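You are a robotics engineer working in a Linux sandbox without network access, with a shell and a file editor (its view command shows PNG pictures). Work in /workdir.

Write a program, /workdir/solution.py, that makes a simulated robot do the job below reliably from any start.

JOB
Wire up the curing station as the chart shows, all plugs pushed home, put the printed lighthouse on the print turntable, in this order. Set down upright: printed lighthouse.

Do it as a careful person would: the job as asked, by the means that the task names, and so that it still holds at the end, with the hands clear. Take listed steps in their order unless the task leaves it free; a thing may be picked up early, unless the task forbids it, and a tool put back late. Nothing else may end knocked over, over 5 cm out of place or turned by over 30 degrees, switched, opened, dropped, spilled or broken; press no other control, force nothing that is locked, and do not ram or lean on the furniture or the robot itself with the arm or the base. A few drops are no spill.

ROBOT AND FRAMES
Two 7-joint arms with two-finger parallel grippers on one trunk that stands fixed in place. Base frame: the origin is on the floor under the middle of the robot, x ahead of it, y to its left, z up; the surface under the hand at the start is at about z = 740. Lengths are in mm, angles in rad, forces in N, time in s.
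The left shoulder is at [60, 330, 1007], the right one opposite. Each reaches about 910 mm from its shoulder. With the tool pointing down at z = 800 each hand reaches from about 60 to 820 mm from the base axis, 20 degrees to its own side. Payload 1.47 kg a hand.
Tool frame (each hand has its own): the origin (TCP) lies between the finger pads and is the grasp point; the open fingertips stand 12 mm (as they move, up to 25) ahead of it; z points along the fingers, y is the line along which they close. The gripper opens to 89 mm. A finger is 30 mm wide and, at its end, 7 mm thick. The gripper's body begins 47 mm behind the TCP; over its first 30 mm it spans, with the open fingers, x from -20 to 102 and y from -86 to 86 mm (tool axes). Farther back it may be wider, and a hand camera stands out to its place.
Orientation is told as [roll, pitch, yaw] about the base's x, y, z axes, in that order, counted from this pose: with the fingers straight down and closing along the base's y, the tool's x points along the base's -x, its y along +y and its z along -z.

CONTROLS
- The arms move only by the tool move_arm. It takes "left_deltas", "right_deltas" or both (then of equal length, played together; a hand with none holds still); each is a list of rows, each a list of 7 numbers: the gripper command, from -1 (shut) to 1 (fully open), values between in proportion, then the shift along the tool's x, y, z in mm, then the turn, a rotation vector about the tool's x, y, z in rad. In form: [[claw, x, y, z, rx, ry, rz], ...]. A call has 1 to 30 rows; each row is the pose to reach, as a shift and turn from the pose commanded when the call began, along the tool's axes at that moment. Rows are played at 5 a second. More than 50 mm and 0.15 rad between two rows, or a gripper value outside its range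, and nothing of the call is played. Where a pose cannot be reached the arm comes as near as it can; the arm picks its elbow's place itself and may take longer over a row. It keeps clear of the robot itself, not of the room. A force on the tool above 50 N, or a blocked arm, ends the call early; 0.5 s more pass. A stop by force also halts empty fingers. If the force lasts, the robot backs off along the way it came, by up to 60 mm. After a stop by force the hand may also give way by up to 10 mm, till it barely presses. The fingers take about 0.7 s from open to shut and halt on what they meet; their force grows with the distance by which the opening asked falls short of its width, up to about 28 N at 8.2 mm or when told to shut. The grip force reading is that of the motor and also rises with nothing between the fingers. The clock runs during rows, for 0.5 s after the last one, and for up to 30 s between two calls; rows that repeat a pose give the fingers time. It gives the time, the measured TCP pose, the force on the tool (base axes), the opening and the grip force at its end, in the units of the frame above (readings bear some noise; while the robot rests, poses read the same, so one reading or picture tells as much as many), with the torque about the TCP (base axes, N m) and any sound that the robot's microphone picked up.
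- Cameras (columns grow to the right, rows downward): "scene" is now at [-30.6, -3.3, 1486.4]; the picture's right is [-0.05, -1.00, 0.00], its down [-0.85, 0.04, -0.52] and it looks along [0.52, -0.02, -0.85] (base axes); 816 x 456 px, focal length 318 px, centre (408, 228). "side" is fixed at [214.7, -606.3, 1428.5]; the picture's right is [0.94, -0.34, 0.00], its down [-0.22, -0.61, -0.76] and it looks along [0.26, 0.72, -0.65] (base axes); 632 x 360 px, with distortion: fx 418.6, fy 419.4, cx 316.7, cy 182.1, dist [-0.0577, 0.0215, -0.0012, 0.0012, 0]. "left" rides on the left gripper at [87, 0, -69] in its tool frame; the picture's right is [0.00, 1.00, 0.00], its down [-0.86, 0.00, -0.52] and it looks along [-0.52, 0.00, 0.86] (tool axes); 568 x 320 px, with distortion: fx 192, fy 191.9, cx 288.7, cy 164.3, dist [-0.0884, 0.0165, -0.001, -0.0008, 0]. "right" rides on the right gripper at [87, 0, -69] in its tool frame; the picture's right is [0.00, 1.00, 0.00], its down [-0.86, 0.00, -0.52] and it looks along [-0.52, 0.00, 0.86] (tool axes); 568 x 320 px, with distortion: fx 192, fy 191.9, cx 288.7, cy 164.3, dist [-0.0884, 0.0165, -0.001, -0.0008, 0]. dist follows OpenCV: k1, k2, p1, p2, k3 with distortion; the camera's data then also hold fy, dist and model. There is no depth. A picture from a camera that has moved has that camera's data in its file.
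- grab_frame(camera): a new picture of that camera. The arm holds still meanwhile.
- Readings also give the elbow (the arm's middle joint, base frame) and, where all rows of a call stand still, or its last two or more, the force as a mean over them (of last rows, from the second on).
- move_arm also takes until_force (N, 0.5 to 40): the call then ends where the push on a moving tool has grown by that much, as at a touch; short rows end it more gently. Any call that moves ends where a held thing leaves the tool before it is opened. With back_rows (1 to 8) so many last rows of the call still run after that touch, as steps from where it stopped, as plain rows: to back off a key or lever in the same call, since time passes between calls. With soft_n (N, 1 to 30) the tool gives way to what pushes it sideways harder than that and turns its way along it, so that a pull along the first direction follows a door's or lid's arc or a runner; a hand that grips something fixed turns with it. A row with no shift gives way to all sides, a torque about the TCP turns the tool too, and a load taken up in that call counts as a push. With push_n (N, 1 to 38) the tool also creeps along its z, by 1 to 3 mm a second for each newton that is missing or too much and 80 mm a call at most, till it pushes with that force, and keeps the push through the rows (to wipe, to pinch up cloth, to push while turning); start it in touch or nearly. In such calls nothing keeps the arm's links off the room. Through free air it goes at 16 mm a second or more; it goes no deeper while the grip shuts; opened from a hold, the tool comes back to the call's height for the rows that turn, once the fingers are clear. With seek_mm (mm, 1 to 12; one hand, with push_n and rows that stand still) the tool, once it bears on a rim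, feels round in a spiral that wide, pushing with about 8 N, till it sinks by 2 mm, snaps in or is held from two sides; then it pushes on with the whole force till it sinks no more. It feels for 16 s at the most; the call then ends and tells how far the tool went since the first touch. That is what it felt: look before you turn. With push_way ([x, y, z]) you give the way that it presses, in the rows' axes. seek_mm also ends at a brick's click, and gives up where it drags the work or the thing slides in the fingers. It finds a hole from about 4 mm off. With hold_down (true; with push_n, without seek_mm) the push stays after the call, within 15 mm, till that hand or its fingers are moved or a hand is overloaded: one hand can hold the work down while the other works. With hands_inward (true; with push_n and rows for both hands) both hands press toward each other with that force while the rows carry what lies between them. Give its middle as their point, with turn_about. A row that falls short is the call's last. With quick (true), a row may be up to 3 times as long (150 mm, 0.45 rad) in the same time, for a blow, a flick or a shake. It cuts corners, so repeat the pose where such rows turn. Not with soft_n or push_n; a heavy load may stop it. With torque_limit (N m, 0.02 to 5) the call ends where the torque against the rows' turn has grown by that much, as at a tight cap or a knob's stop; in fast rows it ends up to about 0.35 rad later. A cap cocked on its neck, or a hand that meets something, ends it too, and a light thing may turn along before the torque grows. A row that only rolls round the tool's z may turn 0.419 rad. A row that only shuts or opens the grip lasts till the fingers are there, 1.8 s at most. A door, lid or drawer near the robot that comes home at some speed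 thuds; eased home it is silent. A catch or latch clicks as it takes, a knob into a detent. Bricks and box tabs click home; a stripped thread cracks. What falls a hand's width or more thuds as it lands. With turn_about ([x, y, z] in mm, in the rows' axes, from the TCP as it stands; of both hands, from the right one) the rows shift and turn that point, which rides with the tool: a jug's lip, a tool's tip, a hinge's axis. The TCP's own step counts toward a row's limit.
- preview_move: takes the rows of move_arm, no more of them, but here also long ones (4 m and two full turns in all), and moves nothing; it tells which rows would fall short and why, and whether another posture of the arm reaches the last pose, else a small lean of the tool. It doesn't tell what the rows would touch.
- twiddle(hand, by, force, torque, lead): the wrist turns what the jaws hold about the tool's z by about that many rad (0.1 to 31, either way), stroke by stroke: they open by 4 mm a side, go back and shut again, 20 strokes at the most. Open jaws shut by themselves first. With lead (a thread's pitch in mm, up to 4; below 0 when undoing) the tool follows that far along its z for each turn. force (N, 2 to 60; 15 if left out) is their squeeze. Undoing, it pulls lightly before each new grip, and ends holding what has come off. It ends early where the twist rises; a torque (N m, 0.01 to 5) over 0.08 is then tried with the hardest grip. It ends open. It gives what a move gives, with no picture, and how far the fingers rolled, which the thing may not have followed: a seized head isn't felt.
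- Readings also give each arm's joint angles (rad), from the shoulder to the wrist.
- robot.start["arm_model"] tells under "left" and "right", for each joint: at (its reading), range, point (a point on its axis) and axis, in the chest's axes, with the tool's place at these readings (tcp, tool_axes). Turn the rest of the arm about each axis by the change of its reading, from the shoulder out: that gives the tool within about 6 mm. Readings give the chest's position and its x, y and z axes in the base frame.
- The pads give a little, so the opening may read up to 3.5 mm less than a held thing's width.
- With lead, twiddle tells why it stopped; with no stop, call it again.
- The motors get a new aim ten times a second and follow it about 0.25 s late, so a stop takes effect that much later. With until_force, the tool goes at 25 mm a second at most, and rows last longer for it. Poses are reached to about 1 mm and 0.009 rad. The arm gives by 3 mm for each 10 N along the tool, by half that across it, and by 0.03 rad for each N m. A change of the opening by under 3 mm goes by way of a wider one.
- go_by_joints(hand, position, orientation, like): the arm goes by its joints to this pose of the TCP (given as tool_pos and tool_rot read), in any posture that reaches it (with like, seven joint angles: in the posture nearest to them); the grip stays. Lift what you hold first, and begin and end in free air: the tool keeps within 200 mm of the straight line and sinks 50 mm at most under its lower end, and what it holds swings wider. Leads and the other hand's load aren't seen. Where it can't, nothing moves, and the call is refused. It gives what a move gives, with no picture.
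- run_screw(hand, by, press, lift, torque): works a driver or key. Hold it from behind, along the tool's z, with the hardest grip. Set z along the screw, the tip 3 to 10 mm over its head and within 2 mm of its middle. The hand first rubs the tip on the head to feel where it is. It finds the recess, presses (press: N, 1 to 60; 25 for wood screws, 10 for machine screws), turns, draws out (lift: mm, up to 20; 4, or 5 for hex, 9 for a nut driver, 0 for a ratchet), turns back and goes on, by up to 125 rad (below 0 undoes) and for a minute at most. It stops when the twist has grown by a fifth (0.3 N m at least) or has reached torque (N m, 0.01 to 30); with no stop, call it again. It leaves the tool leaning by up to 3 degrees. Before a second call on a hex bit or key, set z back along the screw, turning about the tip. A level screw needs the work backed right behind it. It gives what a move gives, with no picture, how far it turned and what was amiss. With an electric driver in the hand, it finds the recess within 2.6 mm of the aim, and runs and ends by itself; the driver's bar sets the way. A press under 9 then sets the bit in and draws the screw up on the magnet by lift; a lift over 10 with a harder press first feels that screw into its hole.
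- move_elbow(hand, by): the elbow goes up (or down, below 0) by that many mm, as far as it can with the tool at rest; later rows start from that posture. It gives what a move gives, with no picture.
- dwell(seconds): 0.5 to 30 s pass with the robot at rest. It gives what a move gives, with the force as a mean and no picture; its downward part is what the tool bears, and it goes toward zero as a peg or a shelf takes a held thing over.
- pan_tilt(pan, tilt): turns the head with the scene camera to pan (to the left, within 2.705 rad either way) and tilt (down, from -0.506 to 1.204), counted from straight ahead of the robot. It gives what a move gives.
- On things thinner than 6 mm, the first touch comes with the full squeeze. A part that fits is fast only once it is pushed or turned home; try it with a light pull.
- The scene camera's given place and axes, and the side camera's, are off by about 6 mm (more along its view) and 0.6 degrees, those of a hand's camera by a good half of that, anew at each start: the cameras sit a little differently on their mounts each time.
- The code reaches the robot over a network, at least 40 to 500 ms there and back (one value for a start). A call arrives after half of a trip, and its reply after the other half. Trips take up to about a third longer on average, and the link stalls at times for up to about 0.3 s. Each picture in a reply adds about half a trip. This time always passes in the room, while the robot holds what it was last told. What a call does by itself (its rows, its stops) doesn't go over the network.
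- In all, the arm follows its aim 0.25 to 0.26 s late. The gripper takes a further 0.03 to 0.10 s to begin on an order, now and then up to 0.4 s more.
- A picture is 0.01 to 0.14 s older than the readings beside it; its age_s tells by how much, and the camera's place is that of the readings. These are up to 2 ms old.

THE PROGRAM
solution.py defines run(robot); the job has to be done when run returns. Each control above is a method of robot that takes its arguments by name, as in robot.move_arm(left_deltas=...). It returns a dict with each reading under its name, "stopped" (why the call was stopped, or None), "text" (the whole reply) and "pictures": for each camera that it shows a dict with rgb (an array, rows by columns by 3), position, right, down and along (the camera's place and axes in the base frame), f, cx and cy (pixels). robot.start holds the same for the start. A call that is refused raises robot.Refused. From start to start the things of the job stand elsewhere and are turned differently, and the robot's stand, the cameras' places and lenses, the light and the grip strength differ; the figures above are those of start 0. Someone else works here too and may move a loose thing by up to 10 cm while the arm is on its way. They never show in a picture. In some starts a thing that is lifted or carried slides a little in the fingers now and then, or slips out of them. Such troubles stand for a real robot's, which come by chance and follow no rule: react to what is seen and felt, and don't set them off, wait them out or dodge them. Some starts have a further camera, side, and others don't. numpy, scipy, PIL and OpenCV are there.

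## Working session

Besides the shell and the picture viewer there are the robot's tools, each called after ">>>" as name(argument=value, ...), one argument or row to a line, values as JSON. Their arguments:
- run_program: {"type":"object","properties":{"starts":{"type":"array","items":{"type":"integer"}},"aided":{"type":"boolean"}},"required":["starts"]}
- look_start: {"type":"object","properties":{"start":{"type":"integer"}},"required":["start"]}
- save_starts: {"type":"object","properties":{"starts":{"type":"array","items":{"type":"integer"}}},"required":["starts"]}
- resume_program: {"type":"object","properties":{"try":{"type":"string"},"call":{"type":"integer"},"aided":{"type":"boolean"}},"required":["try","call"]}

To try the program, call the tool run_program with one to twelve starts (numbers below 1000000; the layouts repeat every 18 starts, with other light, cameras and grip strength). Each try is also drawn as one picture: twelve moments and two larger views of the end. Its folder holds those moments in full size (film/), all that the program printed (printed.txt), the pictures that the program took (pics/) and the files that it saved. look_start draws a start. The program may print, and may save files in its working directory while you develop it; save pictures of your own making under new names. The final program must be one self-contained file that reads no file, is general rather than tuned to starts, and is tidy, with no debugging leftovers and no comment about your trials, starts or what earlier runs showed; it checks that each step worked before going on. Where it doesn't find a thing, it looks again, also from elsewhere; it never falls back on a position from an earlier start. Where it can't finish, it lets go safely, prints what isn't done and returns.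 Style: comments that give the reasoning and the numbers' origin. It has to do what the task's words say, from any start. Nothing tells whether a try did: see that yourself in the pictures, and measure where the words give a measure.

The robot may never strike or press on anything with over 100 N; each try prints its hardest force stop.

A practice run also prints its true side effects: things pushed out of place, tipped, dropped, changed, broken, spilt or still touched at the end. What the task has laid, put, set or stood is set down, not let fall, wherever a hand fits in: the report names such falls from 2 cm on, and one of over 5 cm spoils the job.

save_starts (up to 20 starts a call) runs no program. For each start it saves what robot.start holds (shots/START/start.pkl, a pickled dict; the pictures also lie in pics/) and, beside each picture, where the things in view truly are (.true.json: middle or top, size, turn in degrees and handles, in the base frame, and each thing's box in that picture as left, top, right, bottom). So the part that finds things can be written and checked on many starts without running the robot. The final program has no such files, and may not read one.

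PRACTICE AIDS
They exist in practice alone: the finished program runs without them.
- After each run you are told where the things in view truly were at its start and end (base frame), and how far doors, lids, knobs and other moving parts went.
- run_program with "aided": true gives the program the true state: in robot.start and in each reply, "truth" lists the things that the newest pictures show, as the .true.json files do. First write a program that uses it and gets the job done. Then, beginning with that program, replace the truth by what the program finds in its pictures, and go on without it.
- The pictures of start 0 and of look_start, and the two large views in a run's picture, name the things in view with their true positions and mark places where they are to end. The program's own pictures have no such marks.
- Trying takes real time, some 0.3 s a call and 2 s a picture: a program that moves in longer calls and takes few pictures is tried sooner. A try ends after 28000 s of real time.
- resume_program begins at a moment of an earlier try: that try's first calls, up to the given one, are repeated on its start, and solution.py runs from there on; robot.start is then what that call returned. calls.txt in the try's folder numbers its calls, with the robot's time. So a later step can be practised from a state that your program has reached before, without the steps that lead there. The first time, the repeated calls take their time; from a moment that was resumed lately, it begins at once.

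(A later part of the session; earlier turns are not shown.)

View /workdir/v/m0.png

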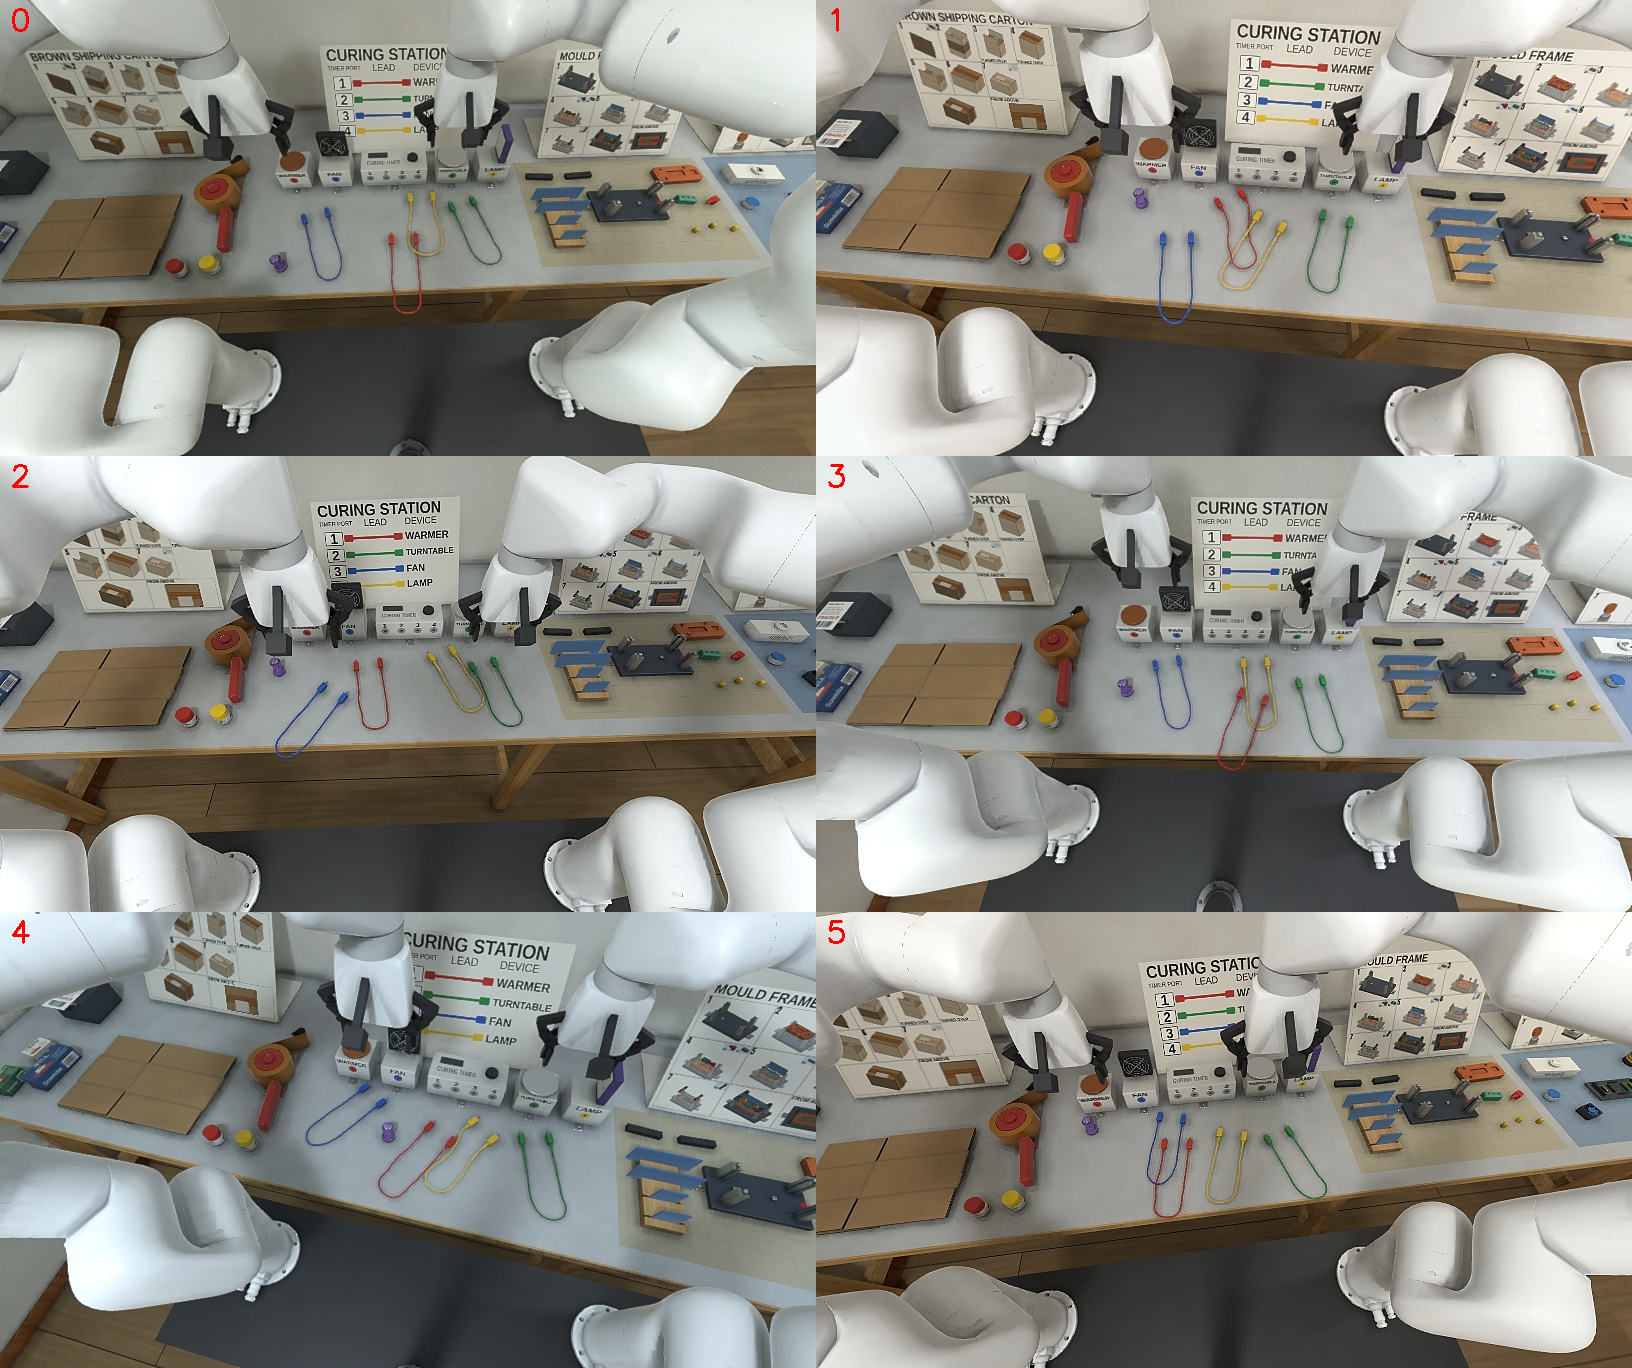

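View /workdir/v/m1.png

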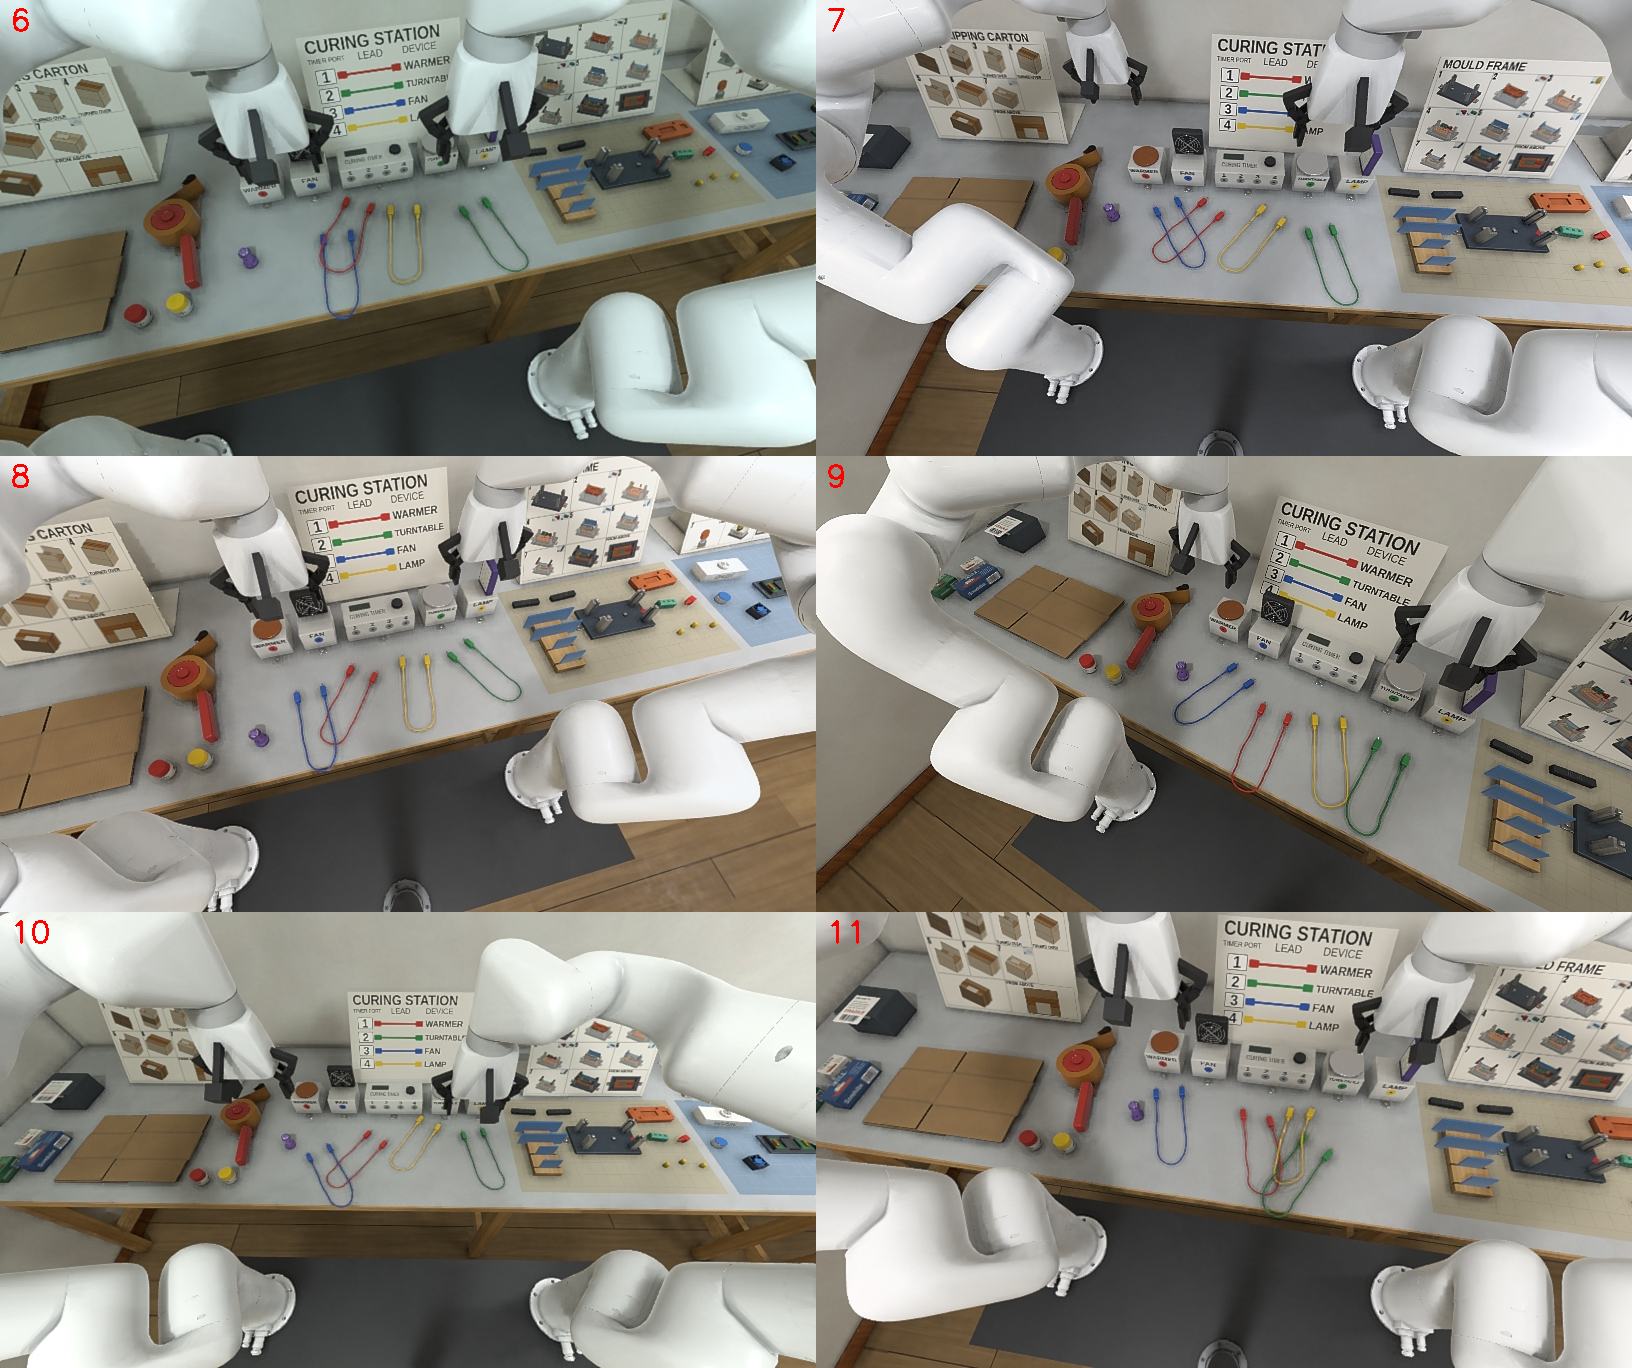

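View /workdir/v/m2.png

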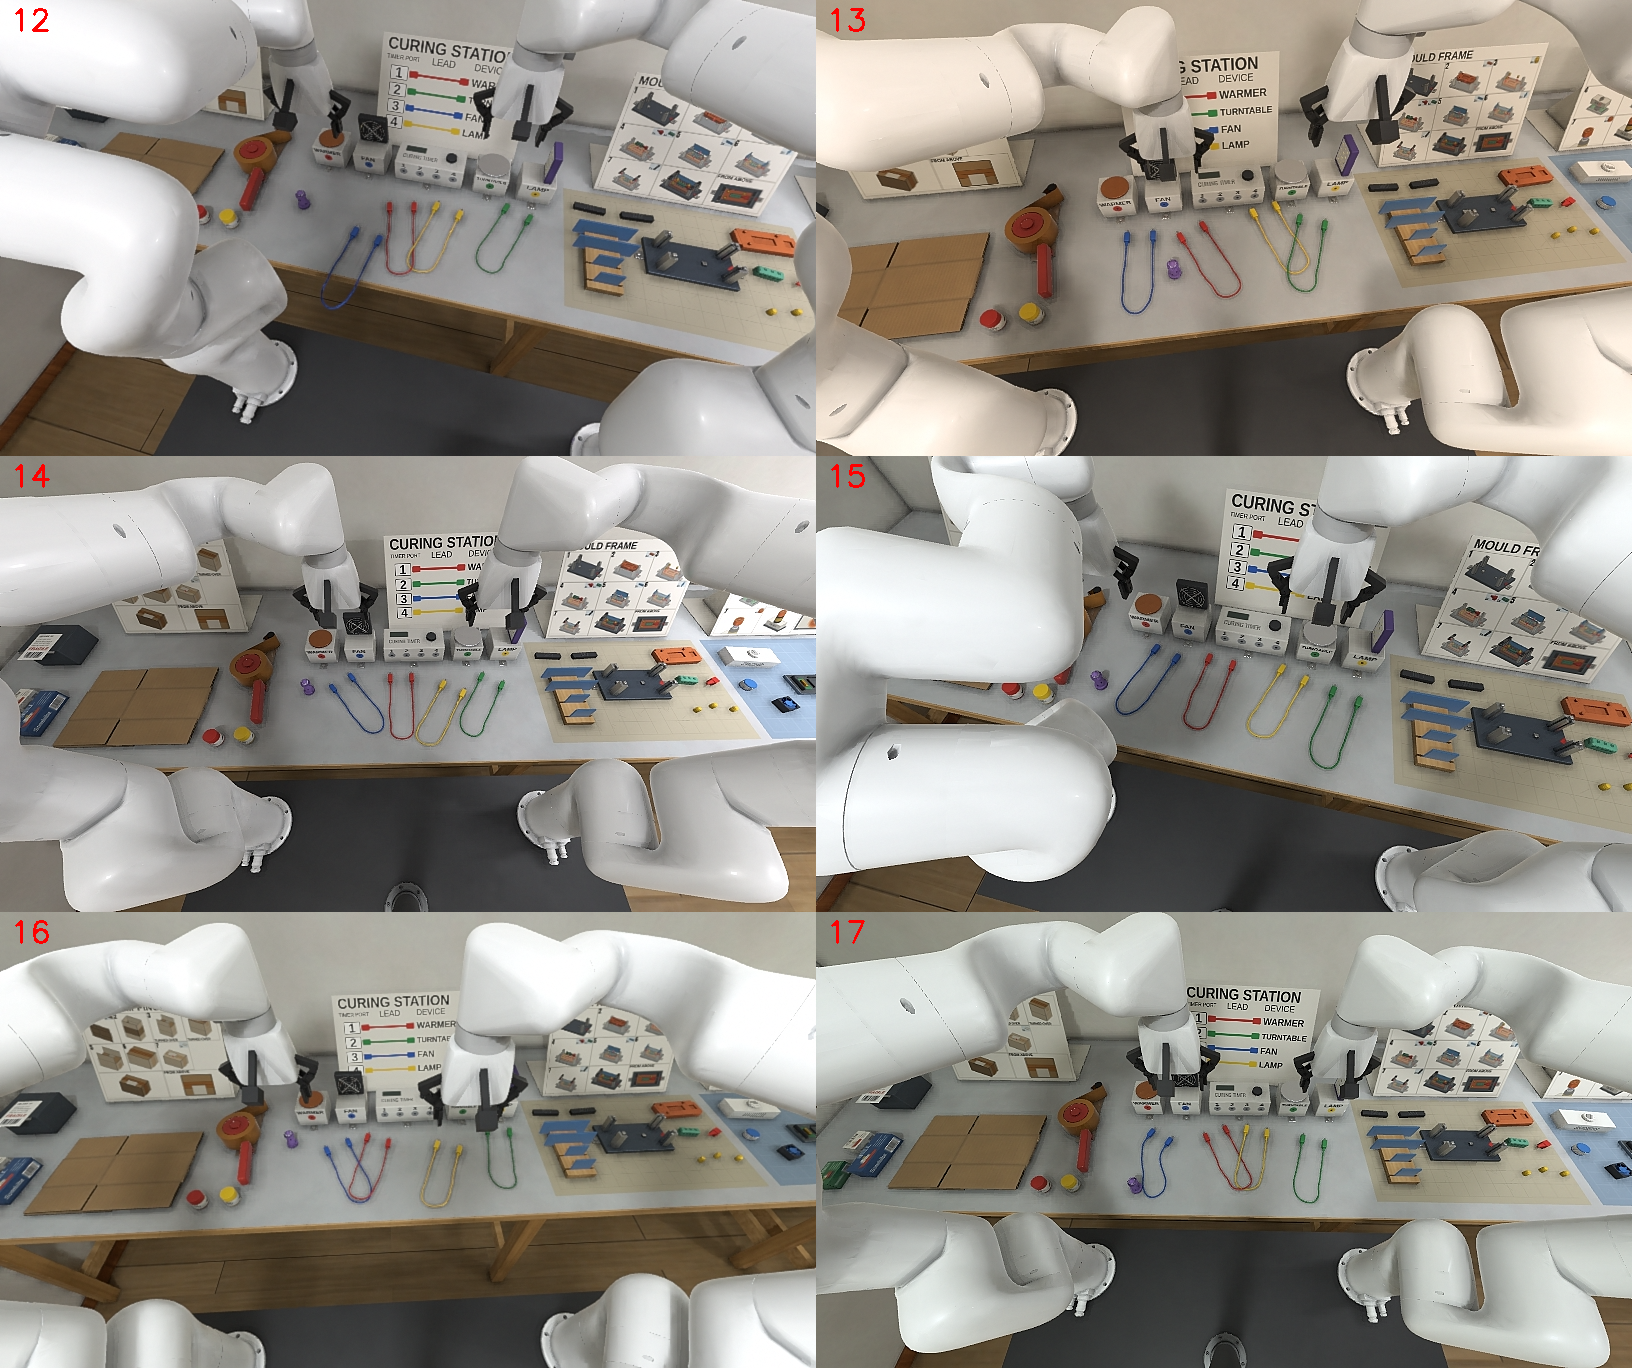

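View /workdir/v/z.png

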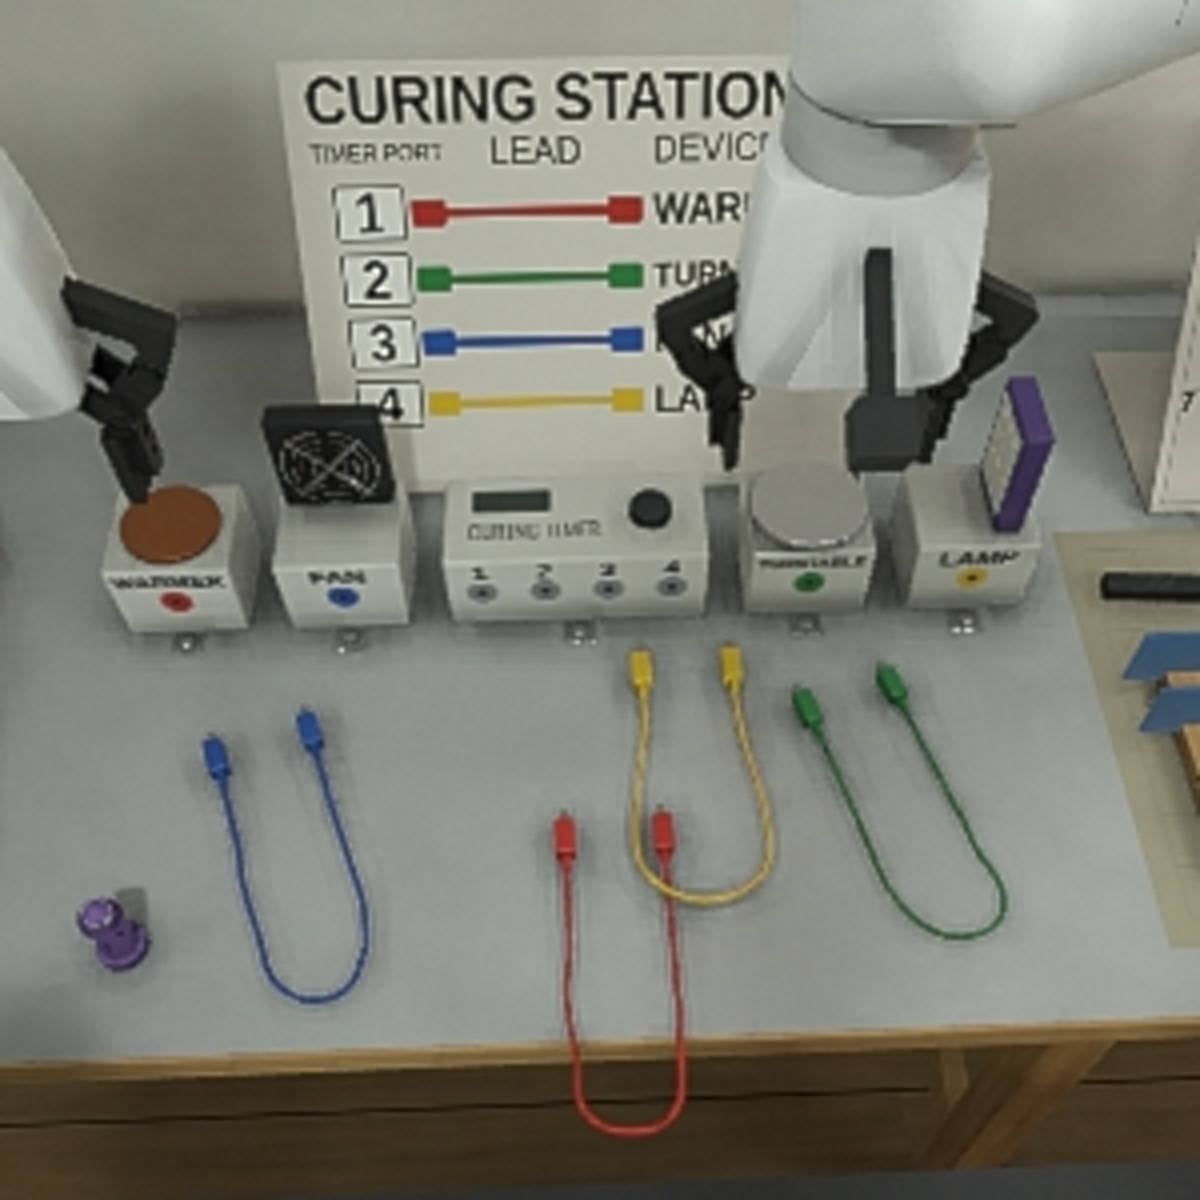

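```bash
cd /workdir; cat > tr.py <<'E'
import json,glob,pickle,numpy as np
for s in range(18):
    T={}
    for f in sorted(glob.glob(f'shots/{s}/pics/*.true.json')):
        for t in json.load(open(f))['things']:
            key=(t['name'],tuple(t.get('centre',t.get('top'))))
            T[key]=t
    st=pickle.load(open(f'shots/{s}/start.pkl','rb'))
    print('==',s,list(st['pictures']),st['left_tool_pos'],st['left_tool_rot'],st['right_tool_pos'],st['right_tool_rot'],st['head pan, tilt'],st['chest position'],[ (round(p['f']),p['rgb'].shape) for p in st['pictures'].values()])
    for k in sorted(T):
        t=T[k]
        if 'lead' in k[0]: continue
        print('  ',k,t.get('yaw'),t.get('tilt'),t.get('size'))
E
python3 tr.py
```

```text
== 0 ['scene', 'right', 'left', 'side'] [390.8, 248.2, 1093.6] [0.0, -0.002, 0.0] [448.4, -114.8, 1047.5] [0.0, 0.0, 0.0] [-0.045, 1.019] [-0.0, -0.2, 1006.9] [(318, (456, 816, 3)), (192, (320, 568, 3)), (192, (320, 568, 3)), (419, (360, 632, 3))]
   ('blue plug', (465.0, 269.0, 747.0)) -72.0 90 [14.0, 14.0, 48.0]
   ('blue plug', (485.0, 206.0, 747.0)) -72.0 90 [14.0, 14.0, 48.0]
   ('enamel pot', (328.0, 480.0, 761.0)) -90.0 0 [36.0, 36.0, 42.0]
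   ('green plug', (490.0, -147.0, 747.0)) -74.0 90 [14.0, 14.0, 48.0]
   ('green plug', (509.0, -210.0, 747.0)) -74.0 90 [14.0, 14.0, 48.0]
   ('long mould wall', (461.0, -445.0, 773.0)) -90.0 0 [136.0, 4.0, 51.0]
   ('print turntable', (625.0, -155.0, 816.0)) -90.0 None [64.0, 64.0]
   ('printed lighthouse', (326.0, 312.0, 770.0)) -150.0 0 [32.0, 32.0, 60.0]
   ('red plug', (391.0, 28.0, 747.0)) -89.0 90 [14.0, 14.0, 48.0]
   ('red plug', (392.0, -38.0, 747.0)) -89.0 90 [14.0, 14.0, 48.0]
   ('yellow plug', (529.0, -29.0, 747.0)) -89.0 90 [14.0, 14.0, 48.0]
   ('yellow plug', (531.0, -95.0, 747.0)) -89.0 90 [14.0, 14.0, 48.0]
== 1 ['scene', 'right', 'left', 'side'] [355.9, 163.2, 1109.7] [0.0, 0.0, 0.0] [421.0, -192.2, 1060.8] [0.0, -0.002, 0.0] [0.082, 1.012] [0.0, -0.0, 1007.1] [(366, (456, 816, 3)), (192, (320, 568, 3)), (192, (320, 568, 3)), (402, (360, 632, 3))]
   ('blue plug', (397.0, 198.0, 747.0)) -82.0 90 [14.0, 14.0, 48.0]
   ('blue plug', (406.0, 133.0, 747.0)) -82.0 90 [14.0, 14.0, 48.0]
   ('green plug', (484.0, -243.0, 747.0)) -104.0 90 [14.0, 14.0, 48.0]
   ('green plug', (500.0, -179.0, 747.0)) -104.0 90 [14.0, 14.0, 48.0]
   ('long mould wall', (461.0, -495.0, 773.0)) -90.0 0 [136.0, 4.0, 51.0]
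   ('print turntable', (626.0, -205.0, 816.0)) -90.0 None [64.0, 64.0]
   ('printed lighthouse', (501.0, 272.0, 770.0)) -73.0 0 [32.0, 32.0, 60.0]
   ('red plug', (514.0, 78.0, 747.0)) -57.0 90 [14.0, 14.0, 48.0]
   ('red plug', (549.0, 23.0, 747.0)) -57.0 90 [14.0, 14.0, 48.0]
   ('short mould wall', (415.0, -495.0, 773.0)) -90.0 0 [54.0, 4.0, 51.0]
   ('yellow plug', (455.0, -80.0, 747.0)) -115.0 90 [14.0, 14.0, 48.0]
   ('yellow plug', (483.0, -20.0, 747.0)) -115.0 90 [14.0, 14.0, 48.0]
== 2 ['scene', 'right', 'left', 'side'] [363.0, 146.8, 1089.5] [0.0, 0.0, 0.0] [422.2, -189.3, 1032.4] [0.0, 0.0, 0.002] [-0.035, 0.93] [-0.0, -0.1, 1007.0] [(351, (456, 816, 3)), (192, (320, 568, 3)), (192, (320, 568, 3)), (347, (360, 632, 3))]
   ('blue plug', (476.0, 144.0, 747.0)) -122.0 90 [14.0, 14.0, 48.0]
   ('blue plug', (511.0, 200.0, 747.0)) -122.0 90 [14.0, 14.0, 48.0]
   ('green plug', (569.0, -202.0, 747.0)) -72.0 90 [14.0, 14.0, 48.0]
   ('green plug', (583.0, -266.0, 747.0)) -78.0 90 [14.0, 14.0, 48.0]
   ('print turntable', (726.0, -205.0, 816.0)) -90.0 None [64.0, 64.0]
   ('printed lighthouse', (571.0, 322.0, 770.0)) 19.0 0 [32.0, 32.0, 60.0]
   ('red plug', (580.0, 115.0, 747.0)) -83.0 90 [14.0, 14.0, 48.0]
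   ('red plug', (588.0, 49.0, 747.0)) -83.0 90 [14.0, 14.0, 48.0]
   ('short mould wall', (469.0, -495.0, 773.0)) -90.0 0 [54.0, 4.0, 51.0]
   ('short mould wall', (515.0, -495.0, 773.0)) -90.0 0 [54.0, 4.0, 51.0]
   ('yellow plug', (604.0, -94.0, 747.0)) -67.0 90 [14.0, 14.0, 48.0]
   ('yellow plug', (629.0, -154.0, 747.0)) -67.0 90 [14.0, 14.0, 48.0]
== 3 ['scene', 'right', 'left', 'side'] [440.7, 141.1, 1064.4] [0.0, 0.0, 0.0] [414.2, -206.3, 1026.5] [0.0, 0.0, 0.0] [0.019, 1.052] [-0.0, 0.0, 1007.0] [(319, (456, 816, 3)), (192, (320, 568, 3)), (192, (320, 568, 3)), (361, (360, 632, 3))]
   ('blue plug', (449.0, 190.0, 747.0)) -74.0 90 [14.0, 14.0, 48.0]
   ('blue plug', (466.0, 127.0, 747.0)) -74.0 90 [14.0, 14.0, 48.0]
   ('green plug', (397.0, -203.0, 747.0)) -81.0 90 [14.0, 14.0, 48.0]
   ('green plug', (407.0, -268.0, 747.0)) -81.0 90 [14.0, 14.0, 48.0]
   ('long mould wall', (411.0, -495.0, 773.0)) -90.0 0 [136.0, 4.0, 51.0]
   ('long mould wall', (457.0, -495.0, 773.0)) -90.0 0 [136.0, 4.0, 51.0]
   ('print turntable', (576.0, -205.0, 816.0)) -90.0 None [64.0, 64.0]
   ('printed lighthouse', (368.0, 257.0, 770.0)) 126.0 0 [32.0, 32.0, 60.0]
   ('red plug', (344.0, -108.0, 747.0)) -109.0 89 [14.0, 14.0, 48.0]
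   ('red plug', (366.0, -46.0, 747.0)) -109.0 90 [14.0, 14.0, 48.0]
   ('yellow plug', (460.0, -55.0, 747.0)) -86.0 90 [14.0, 14.0, 48.0]
   ('yellow plug', (465.0, -121.0, 747.0)) -86.0 90 [14.0, 14.0, 48.0]
== 4 ['scene', 'right', 'left', 'side'] [357.3, 160.2, 1087.2] [0.0, 0.0, 0.0] [436.6, -153.7, 1034.0] [0.0, 0.0, 0.0] [0.239, 1.047] [-0.0, -0.1, 1007.2] [(362, (456, 816, 3)), (192, (320, 568, 3)), (192, (320, 568, 3)), (306, (360, 632, 3))]
   ('blue plug', (467.0, 212.0, 747.0)) -123.0 90 [14.0, 14.0, 48.0]
   ('blue plug', (503.0, 267.0, 747.0)) -123.0 90 [14.0, 14.0, 48.0]
   ('green plug', (449.0, -141.0, 747.0)) -75.0 90 [14.0, 14.0, 48.0]
   ('green plug', (466.0, -205.0, 747.0)) -75.0 90 [14.0, 14.0, 48.0]
   ('long mould wall', (411.0, -445.0, 773.0)) -90.0 0 [136.0, 4.0, 51.0]
   ('long mould wall', (457.0, -445.0, 773.0)) -90.0 0 [136.0, 4.0, 51.0]
   ('print turntable', (576.0, -155.0, 816.0)) -90.0 None [64.0, 64.0]
   ('printed lighthouse', (380.0, 169.0, 770.0)) -149.0 0 [32.0, 32.0, 60.0]
   ('red plug', (400.0, 21.0, 747.0)) -117.0 90 [14.0, 14.0, 48.0]
   ('red plug', (430.0, 80.0, 747.0)) -117.0 90 [14.0, 14.0, 48.0]
   ('yellow plug', (430.0, -74.0, 747.0)) -126.0 90 [14.0, 14.0, 48.0]
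   ('yellow plug', (469.0, -21.0, 747.0)) -126.0 90 [14.0, 14.0, 48.0]
== 5 ['scene', 'right', 'left', 'side'] [417.2, 200.0, 1047.8] [0.0, 0.0, 0.0] [364.4, -143.6, 1088.4] [0.0, 0.0, 0.0] [-0.14, 1.0] [0.2, 0.1, 1006.9] [(328, (456, 816, 3)), (192, (320, 568, 3)), (192, (320, 568, 3)), (404, (360, 632, 3))]
   ('blue plug', (523.0, 26.0, 747.0)) -103.0 90 [14.0, 14.0, 48.0]
   ('blue plug', (539.0, 91.0, 747.0)) -103.0 90 [14.0, 14.0, 48.0]
   ('enamel pot', (328.0, 430.0, 761.0)) -90.0 0 [36.0, 36.0, 42.0]
   ('green plug', (426.0, -193.0, 747.0)) -73.0 90 [14.0, 14.0, 48.0]
   ('green plug', (445.0, -256.0, 747.0)) -73.0 90 [14.0, 14.0, 48.0]
   ('print turntable', (626.0, -205.0, 816.0)) -90.0 None [64.0, 64.0]
   ('printed lighthouse', (521.0, 274.0, 770.0)) 170.0 0 [32.0, 32.0, 60.0]
   ('red plug', (438.0, 16.0, 747.0)) -102.0 90 [14.0, 14.0, 48.0]
   ('red plug', (448.0, 81.0, 747.0)) -100.0 90 [14.0, 14.0, 48.0]
   ('red tape gun', (512.0, 449.0, 769.0)) 10.0 0 [307.0, 125.0, 58.0]
   ('yellow plug', (444.0, -132.0, 747.0)) -108.0 90 [14.0, 14.0, 48.0]
   ('yellow plug', (464.0, -69.0, 747.0)) -108.0 90 [14.0, 14.0, 48.0]
== 6 ['scene', 'right', 'left', 'side'] [383.6, 79.1, 1096.2] [0.0, 0.0, 0.0] [337.5, -198.8, 1119.0] [0.0, 0.0, 0.0] [-0.23, 0.969] [-0.1, -0.0, 1006.9] [(375, (456, 816, 3)), (192, (320, 568, 3)), (192, (320, 568, 3)), (364, (360, 632, 3))]
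   ('blue plug', (479.0, 10.0, 747.0)) -93.0 90 [14.0, 14.0, 48.0]
   ('blue plug', (483.0, 76.0, 747.0)) -93.0 90 [14.0, 14.0, 48.0]
   ('green plug', (488.0, -274.0, 747.0)) -78.0 90 [14.0, 14.0, 48.0]
   ('green plug', (502.0, -339.0, 747.0)) -78.0 90 [14.0, 14.0, 48.0]
   ('print turntable', (676.0, -255.0, 816.0)) -90.0 None [64.0, 64.0]
   ('printed lighthouse', (462.0, 244.0, 770.0)) -30.0 0 [32.0, 32.0, 60.0]
   ('red plug', (550.0, -49.0, 747.0)) -120.0 90 [14.0, 14.0, 48.0]
   ('red plug', (584.0, 8.0, 747.0)) -120.0 90 [14.0, 14.0, 48.0]
   ('yellow plug', (518.0, -161.0, 747.0)) -101.0 90 [14.0, 14.0, 48.0]
   ('yellow plug', (531.0, -97.0, 747.0)) -101.0 90 [14.0, 14.0, 48.0]
== 7 ['scene', 'right', 'left', 'side'] [564.1, 278.0, 1013.0] [0.0, 0.0, 0.0] [363.0, -147.2, 1112.4] [0.0, 0.0, 0.0] [0.075, 1.045] [-0.1, 0.1, 1007.0] [(317, (456, 816, 3)), (192, (320, 568, 3)), (192, (320, 568, 3)), (339, (360, 632, 3))]
   ('blue plug', (434.0, 211.0, 747.0)) -59.0 90 [14.0, 14.0, 48.0]
   ('blue plug', (470.0, 158.0, 748.0)) -58.0 88 [14.0, 14.0, 48.0]
   ('enamel pot', (278.0, 430.0, 761.0)) -90.0 0 [36.0, 36.0, 42.0]
   ('green plug', (391.0, -198.0, 747.0)) -76.0 90 [14.0, 14.0, 48.0]
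   ('green plug', (407.0, -262.0, 747.0)) -76.0 90 [14.0, 14.0, 48.0]
   ('print turntable', (576.0, -205.0, 816.0)) -90.0 None [64.0, 64.0]
   ('printed lighthouse', (415.0, 328.0, 770.0)) 93.0 0 [32.0, 32.0, 60.0]
   ('red plug', (431.0, 40.0, 747.0)) -129.0 89 [14.0, 14.0, 48.0]
   ('red plug', (473.0, 92.0, 747.0)) -129.0 90 [14.0, 14.0, 48.0]
   ('red tape gun', (462.0, 449.0, 769.0)) 10.0 0 [307.0, 125.0, 58.0]
   ('yellow plug', (421.0, -126.0, 747.0)) -126.0 90 [14.0, 14.0, 48.0]
   ('yellow plug', (460.0, -72.0, 747.0)) -126.0 90 [14.0, 14.0, 48.0]
== 8 ['scene', 'right', 'left', 'side'] [382.1, 86.3, 1075.3] [0.0, 0.0, 0.002] [409.4, -268.7, 1040.9] [0.0, 0.0, 0.002] [-0.243, 1.056] [-0.0, 0.1, 1006.9] [(328, (456, 816, 3)), (192, (320, 568, 3)), (192, (320, 568, 3)), (351, (360, 632, 3))]
   ('blue plug', (389.0, 162.0, 747.0)) -88.0 90 [14.0, 14.0, 48.0]
   ('blue plug', (392.0, 96.0, 747.0)) -87.0 90 [14.0, 14.0, 48.0]
   ('green plug', (413.0, -254.0, 747.0)) -62.0 90 [14.0, 14.0, 48.0]
   ('green plug', (444.0, -312.0, 747.0)) -62.0 90 [14.0, 14.0, 48.0]
   ('long mould wall', (411.0, -545.0, 773.0)) -90.0 0 [136.0, 4.0, 51.0]
   ('print turntable', (576.0, -255.0, 816.0)) -90.0 None [64.0, 64.0]
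   ('printed lighthouse', (298.0, 253.0, 770.0)) 28.0 0 [32.0, 32.0, 60.0]
   ('red plug', (401.0, -35.0, 747.0)) -123.0 90 [14.0, 14.0, 48.0]
   ('red plug', (437.0, 20.0, 747.0)) -123.0 90 [14.0, 14.0, 48.0]
   ('short mould wall', (365.0, -545.0, 773.0)) -90.0 0 [54.0, 4.0, 51.0]
   ('yellow plug', (418.0, -184.0, 747.0)) -100.0 90 [14.0, 14.0, 48.0]
   ('yellow plug', (429.0, -119.0, 747.0)) -100.0 90 [14.0, 14.0, 48.0]
== 9 ['scene', 'right', 'left', 'side'] [463.5, 346.8, 1016.6] [0.0, 0.0, 0.002] [382.0, -86.2, 1074.8] [0.0, 0.0, 0.002] [0.496, 0.983] [-0.1, 0.1, 1006.9] [(352, (456, 816, 3)), (192, (320, 568, 3)), (192, (320, 568, 3)), (355, (360, 632, 3))]
   ('blue plug', (424.0, 222.0, 747.0)) -112.0 90 [14.0, 14.0, 48.0]
   ('blue plug', (449.0, 284.0, 747.0)) -112.0 90 [14.0, 14.0, 48.0]
   ('enamel pot', (278.0, 530.0, 761.0)) -90.0 0 [36.0, 36.0, 42.0]
   ('green plug', (406.0, -172.0, 747.0)) -96.0 90 [14.0, 14.0, 48.0]
   ('green plug', (413.0, -106.0, 747.0)) -96.0 90 [14.0, 14.0, 48.0]
   ('print turntable', (576.0, -105.0, 816.0)) -90.0 None [64.0, 64.0]
   ('printed lighthouse', (369.0, 384.0, 770.0)) -177.0 0 [32.0, 32.0, 60.0]
   ('red plug', (373.0, 161.0, 747.0)) -86.0 90 [14.0, 14.0, 48.0]
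   ('red plug', (377.0, 95.0, 747.0)) -86.0 90 [14.0, 14.0, 48.0]
   ('red tape gun', (462.0, 549.0, 769.0)) 10.0 0 [307.0, 125.0, 58.0]
   ('yellow plug', (405.0, 38.0, 747.0)) -68.0 90 [14.0, 14.0, 48.0]
   ('yellow plug', (429.0, -23.0, 747.0)) -68.0 90 [14.0, 14.0, 48.0]
== 10 ['scene', 'right', 'left', 'side'] [367.8, 280.9, 1119.2] [0.0, 0.0, 0.0] [373.9, -116.5, 1069.4] [0.0, 0.0, 0.0] [0.007, 0.949] [0.0, -0.2, 1006.8] [(291, (456, 816, 3)), (192, (320, 568, 3)), (192, (320, 568, 3)), (365, (360, 632, 3))]
   ('blue plug', (451.0, 316.0, 747.0)) -58.0 90 [14.0, 14.0, 48.0]
   ('blue plug', (486.0, 259.0, 747.0)) -57.0 90 [14.0, 14.0, 48.0]
   ('green plug', (538.0, -162.0, 747.0)) -77.0 90 [14.0, 14.0, 48.0]
   ('green plug', (553.0, -227.0, 747.0)) -77.0 90 [14.0, 14.0, 48.0]
   ('print turntable', (676.0, -105.0, 816.0)) -90.0 None [64.0, 64.0]
   ('printed lighthouse', (499.0, 387.0, 770.0)) -158.0 0 [32.0, 32.0, 60.0]
   ('red plug', (502.0, 94.0, 747.0)) -125.0 90 [14.0, 14.0, 48.0]
   ('red plug', (540.0, 148.0, 747.0)) -125.0 90 [14.0, 14.0, 48.0]
   ('short mould wall', (419.0, -395.0, 773.0)) -90.0 0 [54.0, 4.0, 51.0]
   ('short mould wall', (465.0, -395.0, 773.0)) -90.0 0 [54.0, 4.0, 51.0]
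   ('yellow plug', (571.0, -80.0, 747.0)) -121.0 90 [14.0, 14.0, 48.0]
   ('yellow plug', (604.0, -23.0, 747.0)) -121.0 90 [14.0, 14.0, 48.0]
== 11 ['scene', 'right', 'left', 'side'] [349.3, 176.8, 1115.6] [0.0, 0.0, 0.0] [415.3, -204.4, 1041.6] [0.0, 0.0, 0.0] [0.161, 1.077] [0.1, -0.2, 1007.0] [(347, (456, 816, 3)), (192, (320, 568, 3)), (192, (320, 568, 3)), (451, (360, 632, 3))]
   ('blue plug', (457.0, 259.0, 747.0)) -75.0 90 [14.0, 14.0, 48.0]
   ('blue plug', (473.0, 195.0, 747.0)) -75.0 90 [14.0, 14.0, 48.0]
   ('green plug', (349.0, -178.0, 747.0)) -122.0 90 [14.0, 14.0, 48.0]
   ('green plug', (382.0, -119.0, 747.0)) -119.0 90 [14.0, 14.0, 48.0]
   ('long mould wall', (411.0, -495.0, 773.0)) -90.0 0 [136.0, 4.0, 51.0]
   ('long mould wall', (457.0, -495.0, 773.0)) -90.0 0 [136.0, 4.0, 51.0]
   ('print turntable', (576.0, -205.0, 816.0)) -90.0 None [64.0, 64.0]
   ('printed lighthouse', (390.0, 290.0, 770.0)) -68.0 0 [32.0, 32.0, 60.0]
   ('red plug', (420.0, -38.0, 747.0)) -69.0 90 [14.0, 14.0, 48.0]
   ('red plug', (429.0, 30.0, 747.0)) -79.0 90 [14.0, 14.0, 48.0]
   ('yellow plug', (451.0, -84.0, 749.0)) -102.0 89 [14.0, 14.0, 48.0]
   ('yellow plug', (457.0, -134.0, 750.0)) -106.0 83 [14.0, 14.0, 48.0]
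== 12 ['scene', 'right', 'left', 'side'] [484.7, 331.8, 1022.5] [-0.002, -0.002, 0.0] [528.8, -57.9, 1044.4] [0.0, 0.0, 0.0] [0.236, 0.963] [0.1, 0.1, 1007.0] [(355, (456, 816, 3)), (192, (320, 568, 3)), (192, (320, 568, 3)), (350, (360, 632, 3))]
   ('blue plug', (413.0, 196.0, 747.0)) -99.0 90 [14.0, 14.0, 48.0]
   ('blue plug', (424.0, 261.0, 747.0)) -99.0 90 [14.0, 14.0, 48.0]
   ('enamel pot', (378.0, 580.0, 761.0)) -90.0 0 [36.0, 36.0, 42.0]
   ('green plug', (568.0, -169.0, 747.0)) -111.0 90 [14.0, 14.0, 48.0]
   ('green plug', (591.0, -107.0, 747.0)) -111.0 90 [14.0, 14.0, 48.0]
   ('print turntable', (675.0, -55.0, 816.0)) -90.0 None [64.0, 64.0]
   ('printed lighthouse', (480.0, 423.0, 770.0)) 152.0 0 [32.0, 32.0, 60.0]
   ('red plug', (522.0, 195.0, 747.0)) -75.0 90 [14.0, 14.0, 48.0]
   ('red plug', (537.0, 132.0, 747.0)) -79.0 90 [14.0, 14.0, 48.0]
   ('red tape gun', (562.0, 599.0, 769.0)) 10.0 0 [307.0, 125.0, 58.0]
   ('yellow plug', (539.0, 10.0, 747.0)) -102.0 90 [14.0, 14.0, 48.0]
   ('yellow plug', (552.0, 75.0, 747.0)) -100.0 90 [14.0, 14.0, 48.0]
== 13 ['scene', 'right', 'left', 'side'] [460.8, 41.6, 989.0] [0.0, 0.0, 0.002] [388.0, -252.0, 1107.0] [0.0, 0.0, 0.0] [-0.117, 0.993] [-0.2, -0.1, 1006.9] [(343, (456, 816, 3)), (192, (320, 568, 3)), (192, (320, 568, 3)), (336, (360, 632, 3))]
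   ('blue plug', (457.0, 119.0, 747.0)) -92.0 90 [14.0, 14.0, 48.0]
   ('blue plug', (460.0, 185.0, 747.0)) -92.0 90 [14.0, 14.0, 48.0]
   ('green plug', (438.0, -325.0, 747.0)) -113.0 90 [14.0, 14.0, 48.0]
   ('green plug', (464.0, -264.0, 747.0)) -113.0 90 [14.0, 14.0, 48.0]
   ('print turntable', (576.0, -255.0, 816.0)) -90.0 None [64.0, 64.0]
   ('printed lighthouse', (349.0, 69.0, 770.0)) -111.0 0 [32.0, 32.0, 60.0]
   ('red plug', (444.0, 48.0, 747.0)) -65.0 90 [14.0, 14.0, 48.0]
   ('red plug', (471.0, -11.0, 747.0)) -65.0 90 [14.0, 14.0, 48.0]
   ('red tape gun', (462.0, 399.0, 769.0)) 10.0 0 [307.0, 125.0, 58.0]
   ('wiring chart', (762.0, -37.0, 873.0)) -91.0 0 [420.0, 193.0, 265.0]
   ('yellow plug', (496.0, -147.0, 747.0)) -76.0 90 [14.0, 14.0, 48.0]
   ('yellow plug', (513.0, -211.0, 747.0)) -76.0 90 [14.0, 14.0, 48.0]
== 14 ['scene', 'right', 'left', 'side'] [443.4, 132.9, 1028.9] [0.0, 0.0, 0.0] [419.1, -196.5, 1046.2] [0.0, 0.0, 0.0] [-0.007, 1.004] [-0.2, 0.0, 1007.0] [(286, (456, 816, 3)), (192, (320, 568, 3)), (192, (320, 568, 3)), (394, (360, 632, 3))]
   ('blue plug', (432.0, 213.0, 747.0)) -53.0 90 [14.0, 14.0, 48.0]
   ('blue plug', (471.0, 160.0, 747.0)) -53.0 90 [14.0, 14.0, 48.0]
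   ('green plug', (432.0, -300.0, 747.0)) -120.0 90 [14.0, 14.0, 48.0]
   ('green plug', (465.0, -243.0, 747.0)) -120.0 90 [14.0, 14.0, 48.0]
   ('long mould wall', (411.0, -495.0, 773.0)) -90.0 0 [136.0, 4.0, 51.0]
   ('print turntable', (576.0, -205.0, 816.0)) -90.0 None [64.0, 64.0]
   ('printed lighthouse', (429.0, 286.0, 770.0)) -128.0 0 [32.0, 32.0, 60.0]
   ('red plug', (465.0, 40.0, 747.0)) -89.0 90 [14.0, 14.0, 48.0]
   ('red plug', (466.0, -26.0, 747.0)) -89.0 90 [14.0, 14.0, 48.0]
   ('wiring chart', (759.0, -160.0, 873.0)) -87.0 0 [420.0, 193.0, 265.0]
   ('yellow plug', (406.0, -178.0, 747.0)) -119.0 90 [14.0, 14.0, 48.0]
   ('yellow plug', (439.0, -120.0, 747.0)) -119.0 90 [14.0, 14.0, 48.0]
== 15 ['scene', 'right', 'left', 'side'] [390.2, 337.8, 1049.8] [0.0, 0.0, 0.002] [389.0, -46.0, 1081.4] [0.0, 0.0, 0.0] [0.213, 1.026] [0.1, -0.1, 1006.8] [(345, (456, 816, 3)), (192, (320, 568, 3)), (192, (320, 568, 3)), (345, (360, 632, 3))]
   ('blue plug', (460.0, 251.0, 747.0)) -106.0 90 [14.0, 14.0, 48.0]
   ('blue plug', (479.0, 314.0, 747.0)) -106.0 90 [14.0, 14.0, 48.0]
   ('enamel pot', (278.0, 530.0, 761.0)) -90.0 0 [36.0, 36.0, 42.0]
   ('green plug', (433.0, -227.0, 747.0)) -105.0 90 [14.0, 14.0, 48.0]
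   ('green plug', (450.0, -163.0, 747.0)) -105.0 90 [14.0, 14.0, 48.0]
   ('print turntable', (576.0, -105.0, 816.0)) -90.0 None [64.0, 64.0]
   ('printed lighthouse', (344.0, 415.0, 770.0)) -93.0 0 [32.0, 32.0, 60.0]
   ('red plug', (471.0, 100.0, 747.0)) -97.0 90 [14.0, 14.0, 48.0]
   ('red plug', (479.0, 166.0, 747.0)) -97.0 90 [14.0, 14.0, 48.0]
   ('red tape gun', (462.0, 549.0, 769.0)) 10.0 0 [307.0, 125.0, 58.0]
   ('yellow plug', (465.0, -90.0, 747.0)) -109.0 90 [14.0, 14.0, 48.0]
   ('yellow plug', (487.0, -28.0, 747.0)) -109.0 90 [14.0, 14.0, 48.0]
== 16 ['scene', 'right', 'left', 'side'] [462.5, 218.2, 1068.3] [0.0, 0.0, 0.0] [371.6, -123.6, 1090.2] [0.0, 0.0, 0.0] [-0.052, 0.881] [-0.1, 0.1, 1006.9] [(329, (456, 816, 3)), (192, (320, 568, 3)), (192, (320, 568, 3)), (446, (360, 632, 3))]
   ('blue plug', (573.0, 202.0, 747.0)) -65.0 90 [14.0, 14.0, 48.0]
   ('blue plug', (602.0, 143.0, 747.0)) -67.0 89 [14.0, 14.0, 48.0]
   ('enamel pot', (428.0, 430.0, 761.0)) -90.0 0 [36.0, 36.0, 42.0]
   ('green plug', (618.0, -340.0, 747.0)) -98.0 90 [14.0, 14.0, 48.0]
   ('green plug', (627.0, -275.0, 747.0)) -98.0 90 [14.0, 14.0, 48.0]
   ('print turntable', (726.0, -205.0, 816.0)) -90.0 None [64.0, 64.0]
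   ('printed lighthouse', (610.0, 309.0, 770.0)) -7.0 0 [32.0, 32.0, 60.0]
   ('red plug', (594.0, 26.0, 747.0)) -101.0 90 [14.0, 14.0, 48.0]
   ('red plug', (619.0, 89.0, 747.0)) -104.0 90 [14.0, 14.0, 48.0]
   ('red tape gun', (612.0, 449.0, 769.0)) 10.0 0 [307.0, 125.0, 58.0]
   ('yellow plug', (558.0, -178.0, 747.0)) -109.0 90 [14.0, 14.0, 48.0]
   ('yellow plug', (579.0, -116.0, 747.0)) -109.0 90 [14.0, 14.0, 48.0]
== 17 ['scene', 'right', 'left', 'side'] [377.9, 103.6, 1061.3] [0.0, 0.0, 0.0] [409.7, -215.1, 1023.2] [0.0, 0.0, 0.0] [0.012, 1.014] [-0.0, 0.0, 1006.9] [(289, (456, 816, 3)), (192, (320, 568, 3)), (192, (320, 568, 3)), (319, (360, 632, 3))]
   ('blue plug', (426.0, 180.0, 747.0)) -117.0 90 [14.0, 14.0, 48.0]
   ('blue plug', (456.0, 239.0, 747.0)) -117.0 90 [14.0, 14.0, 48.0]
   ('green plug', (424.0, -293.0, 747.0)) -105.0 90 [14.0, 14.0, 48.0]
   ('green plug', (441.0, -229.0, 747.0)) -105.0 90 [14.0, 14.0, 48.0]
   ('long mould wall', (411.0, -495.0, 773.0)) -90.0 0 [136.0, 4.0, 51.0]
   ('print turntable', (576.0, -205.0, 816.0)) -90.0 None [64.0, 64.0]
   ('printed lighthouse', (275.0, 253.0, 770.0)) 103.0 0 [32.0, 32.0, 60.0]
   ('red plug', (442.0, 66.0, 747.0)) -66.0 90 [14.0, 14.0, 48.0]
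   ('red plug', (472.0, 6.0, 747.0)) -65.0 90 [14.0, 14.0, 48.0]
   ('short mould wall', (365.0, -495.0, 773.0)) -90.0 0 [54.0, 4.0, 51.0]
   ('yellow plug', (460.0, -121.0, 747.0)) -97.0 90 [14.0, 14.0, 48.0]
   ('yellow plug', (474.0, -58.0, 747.0)) -102.0 90 [14.0, 14.0, 48.0]
```

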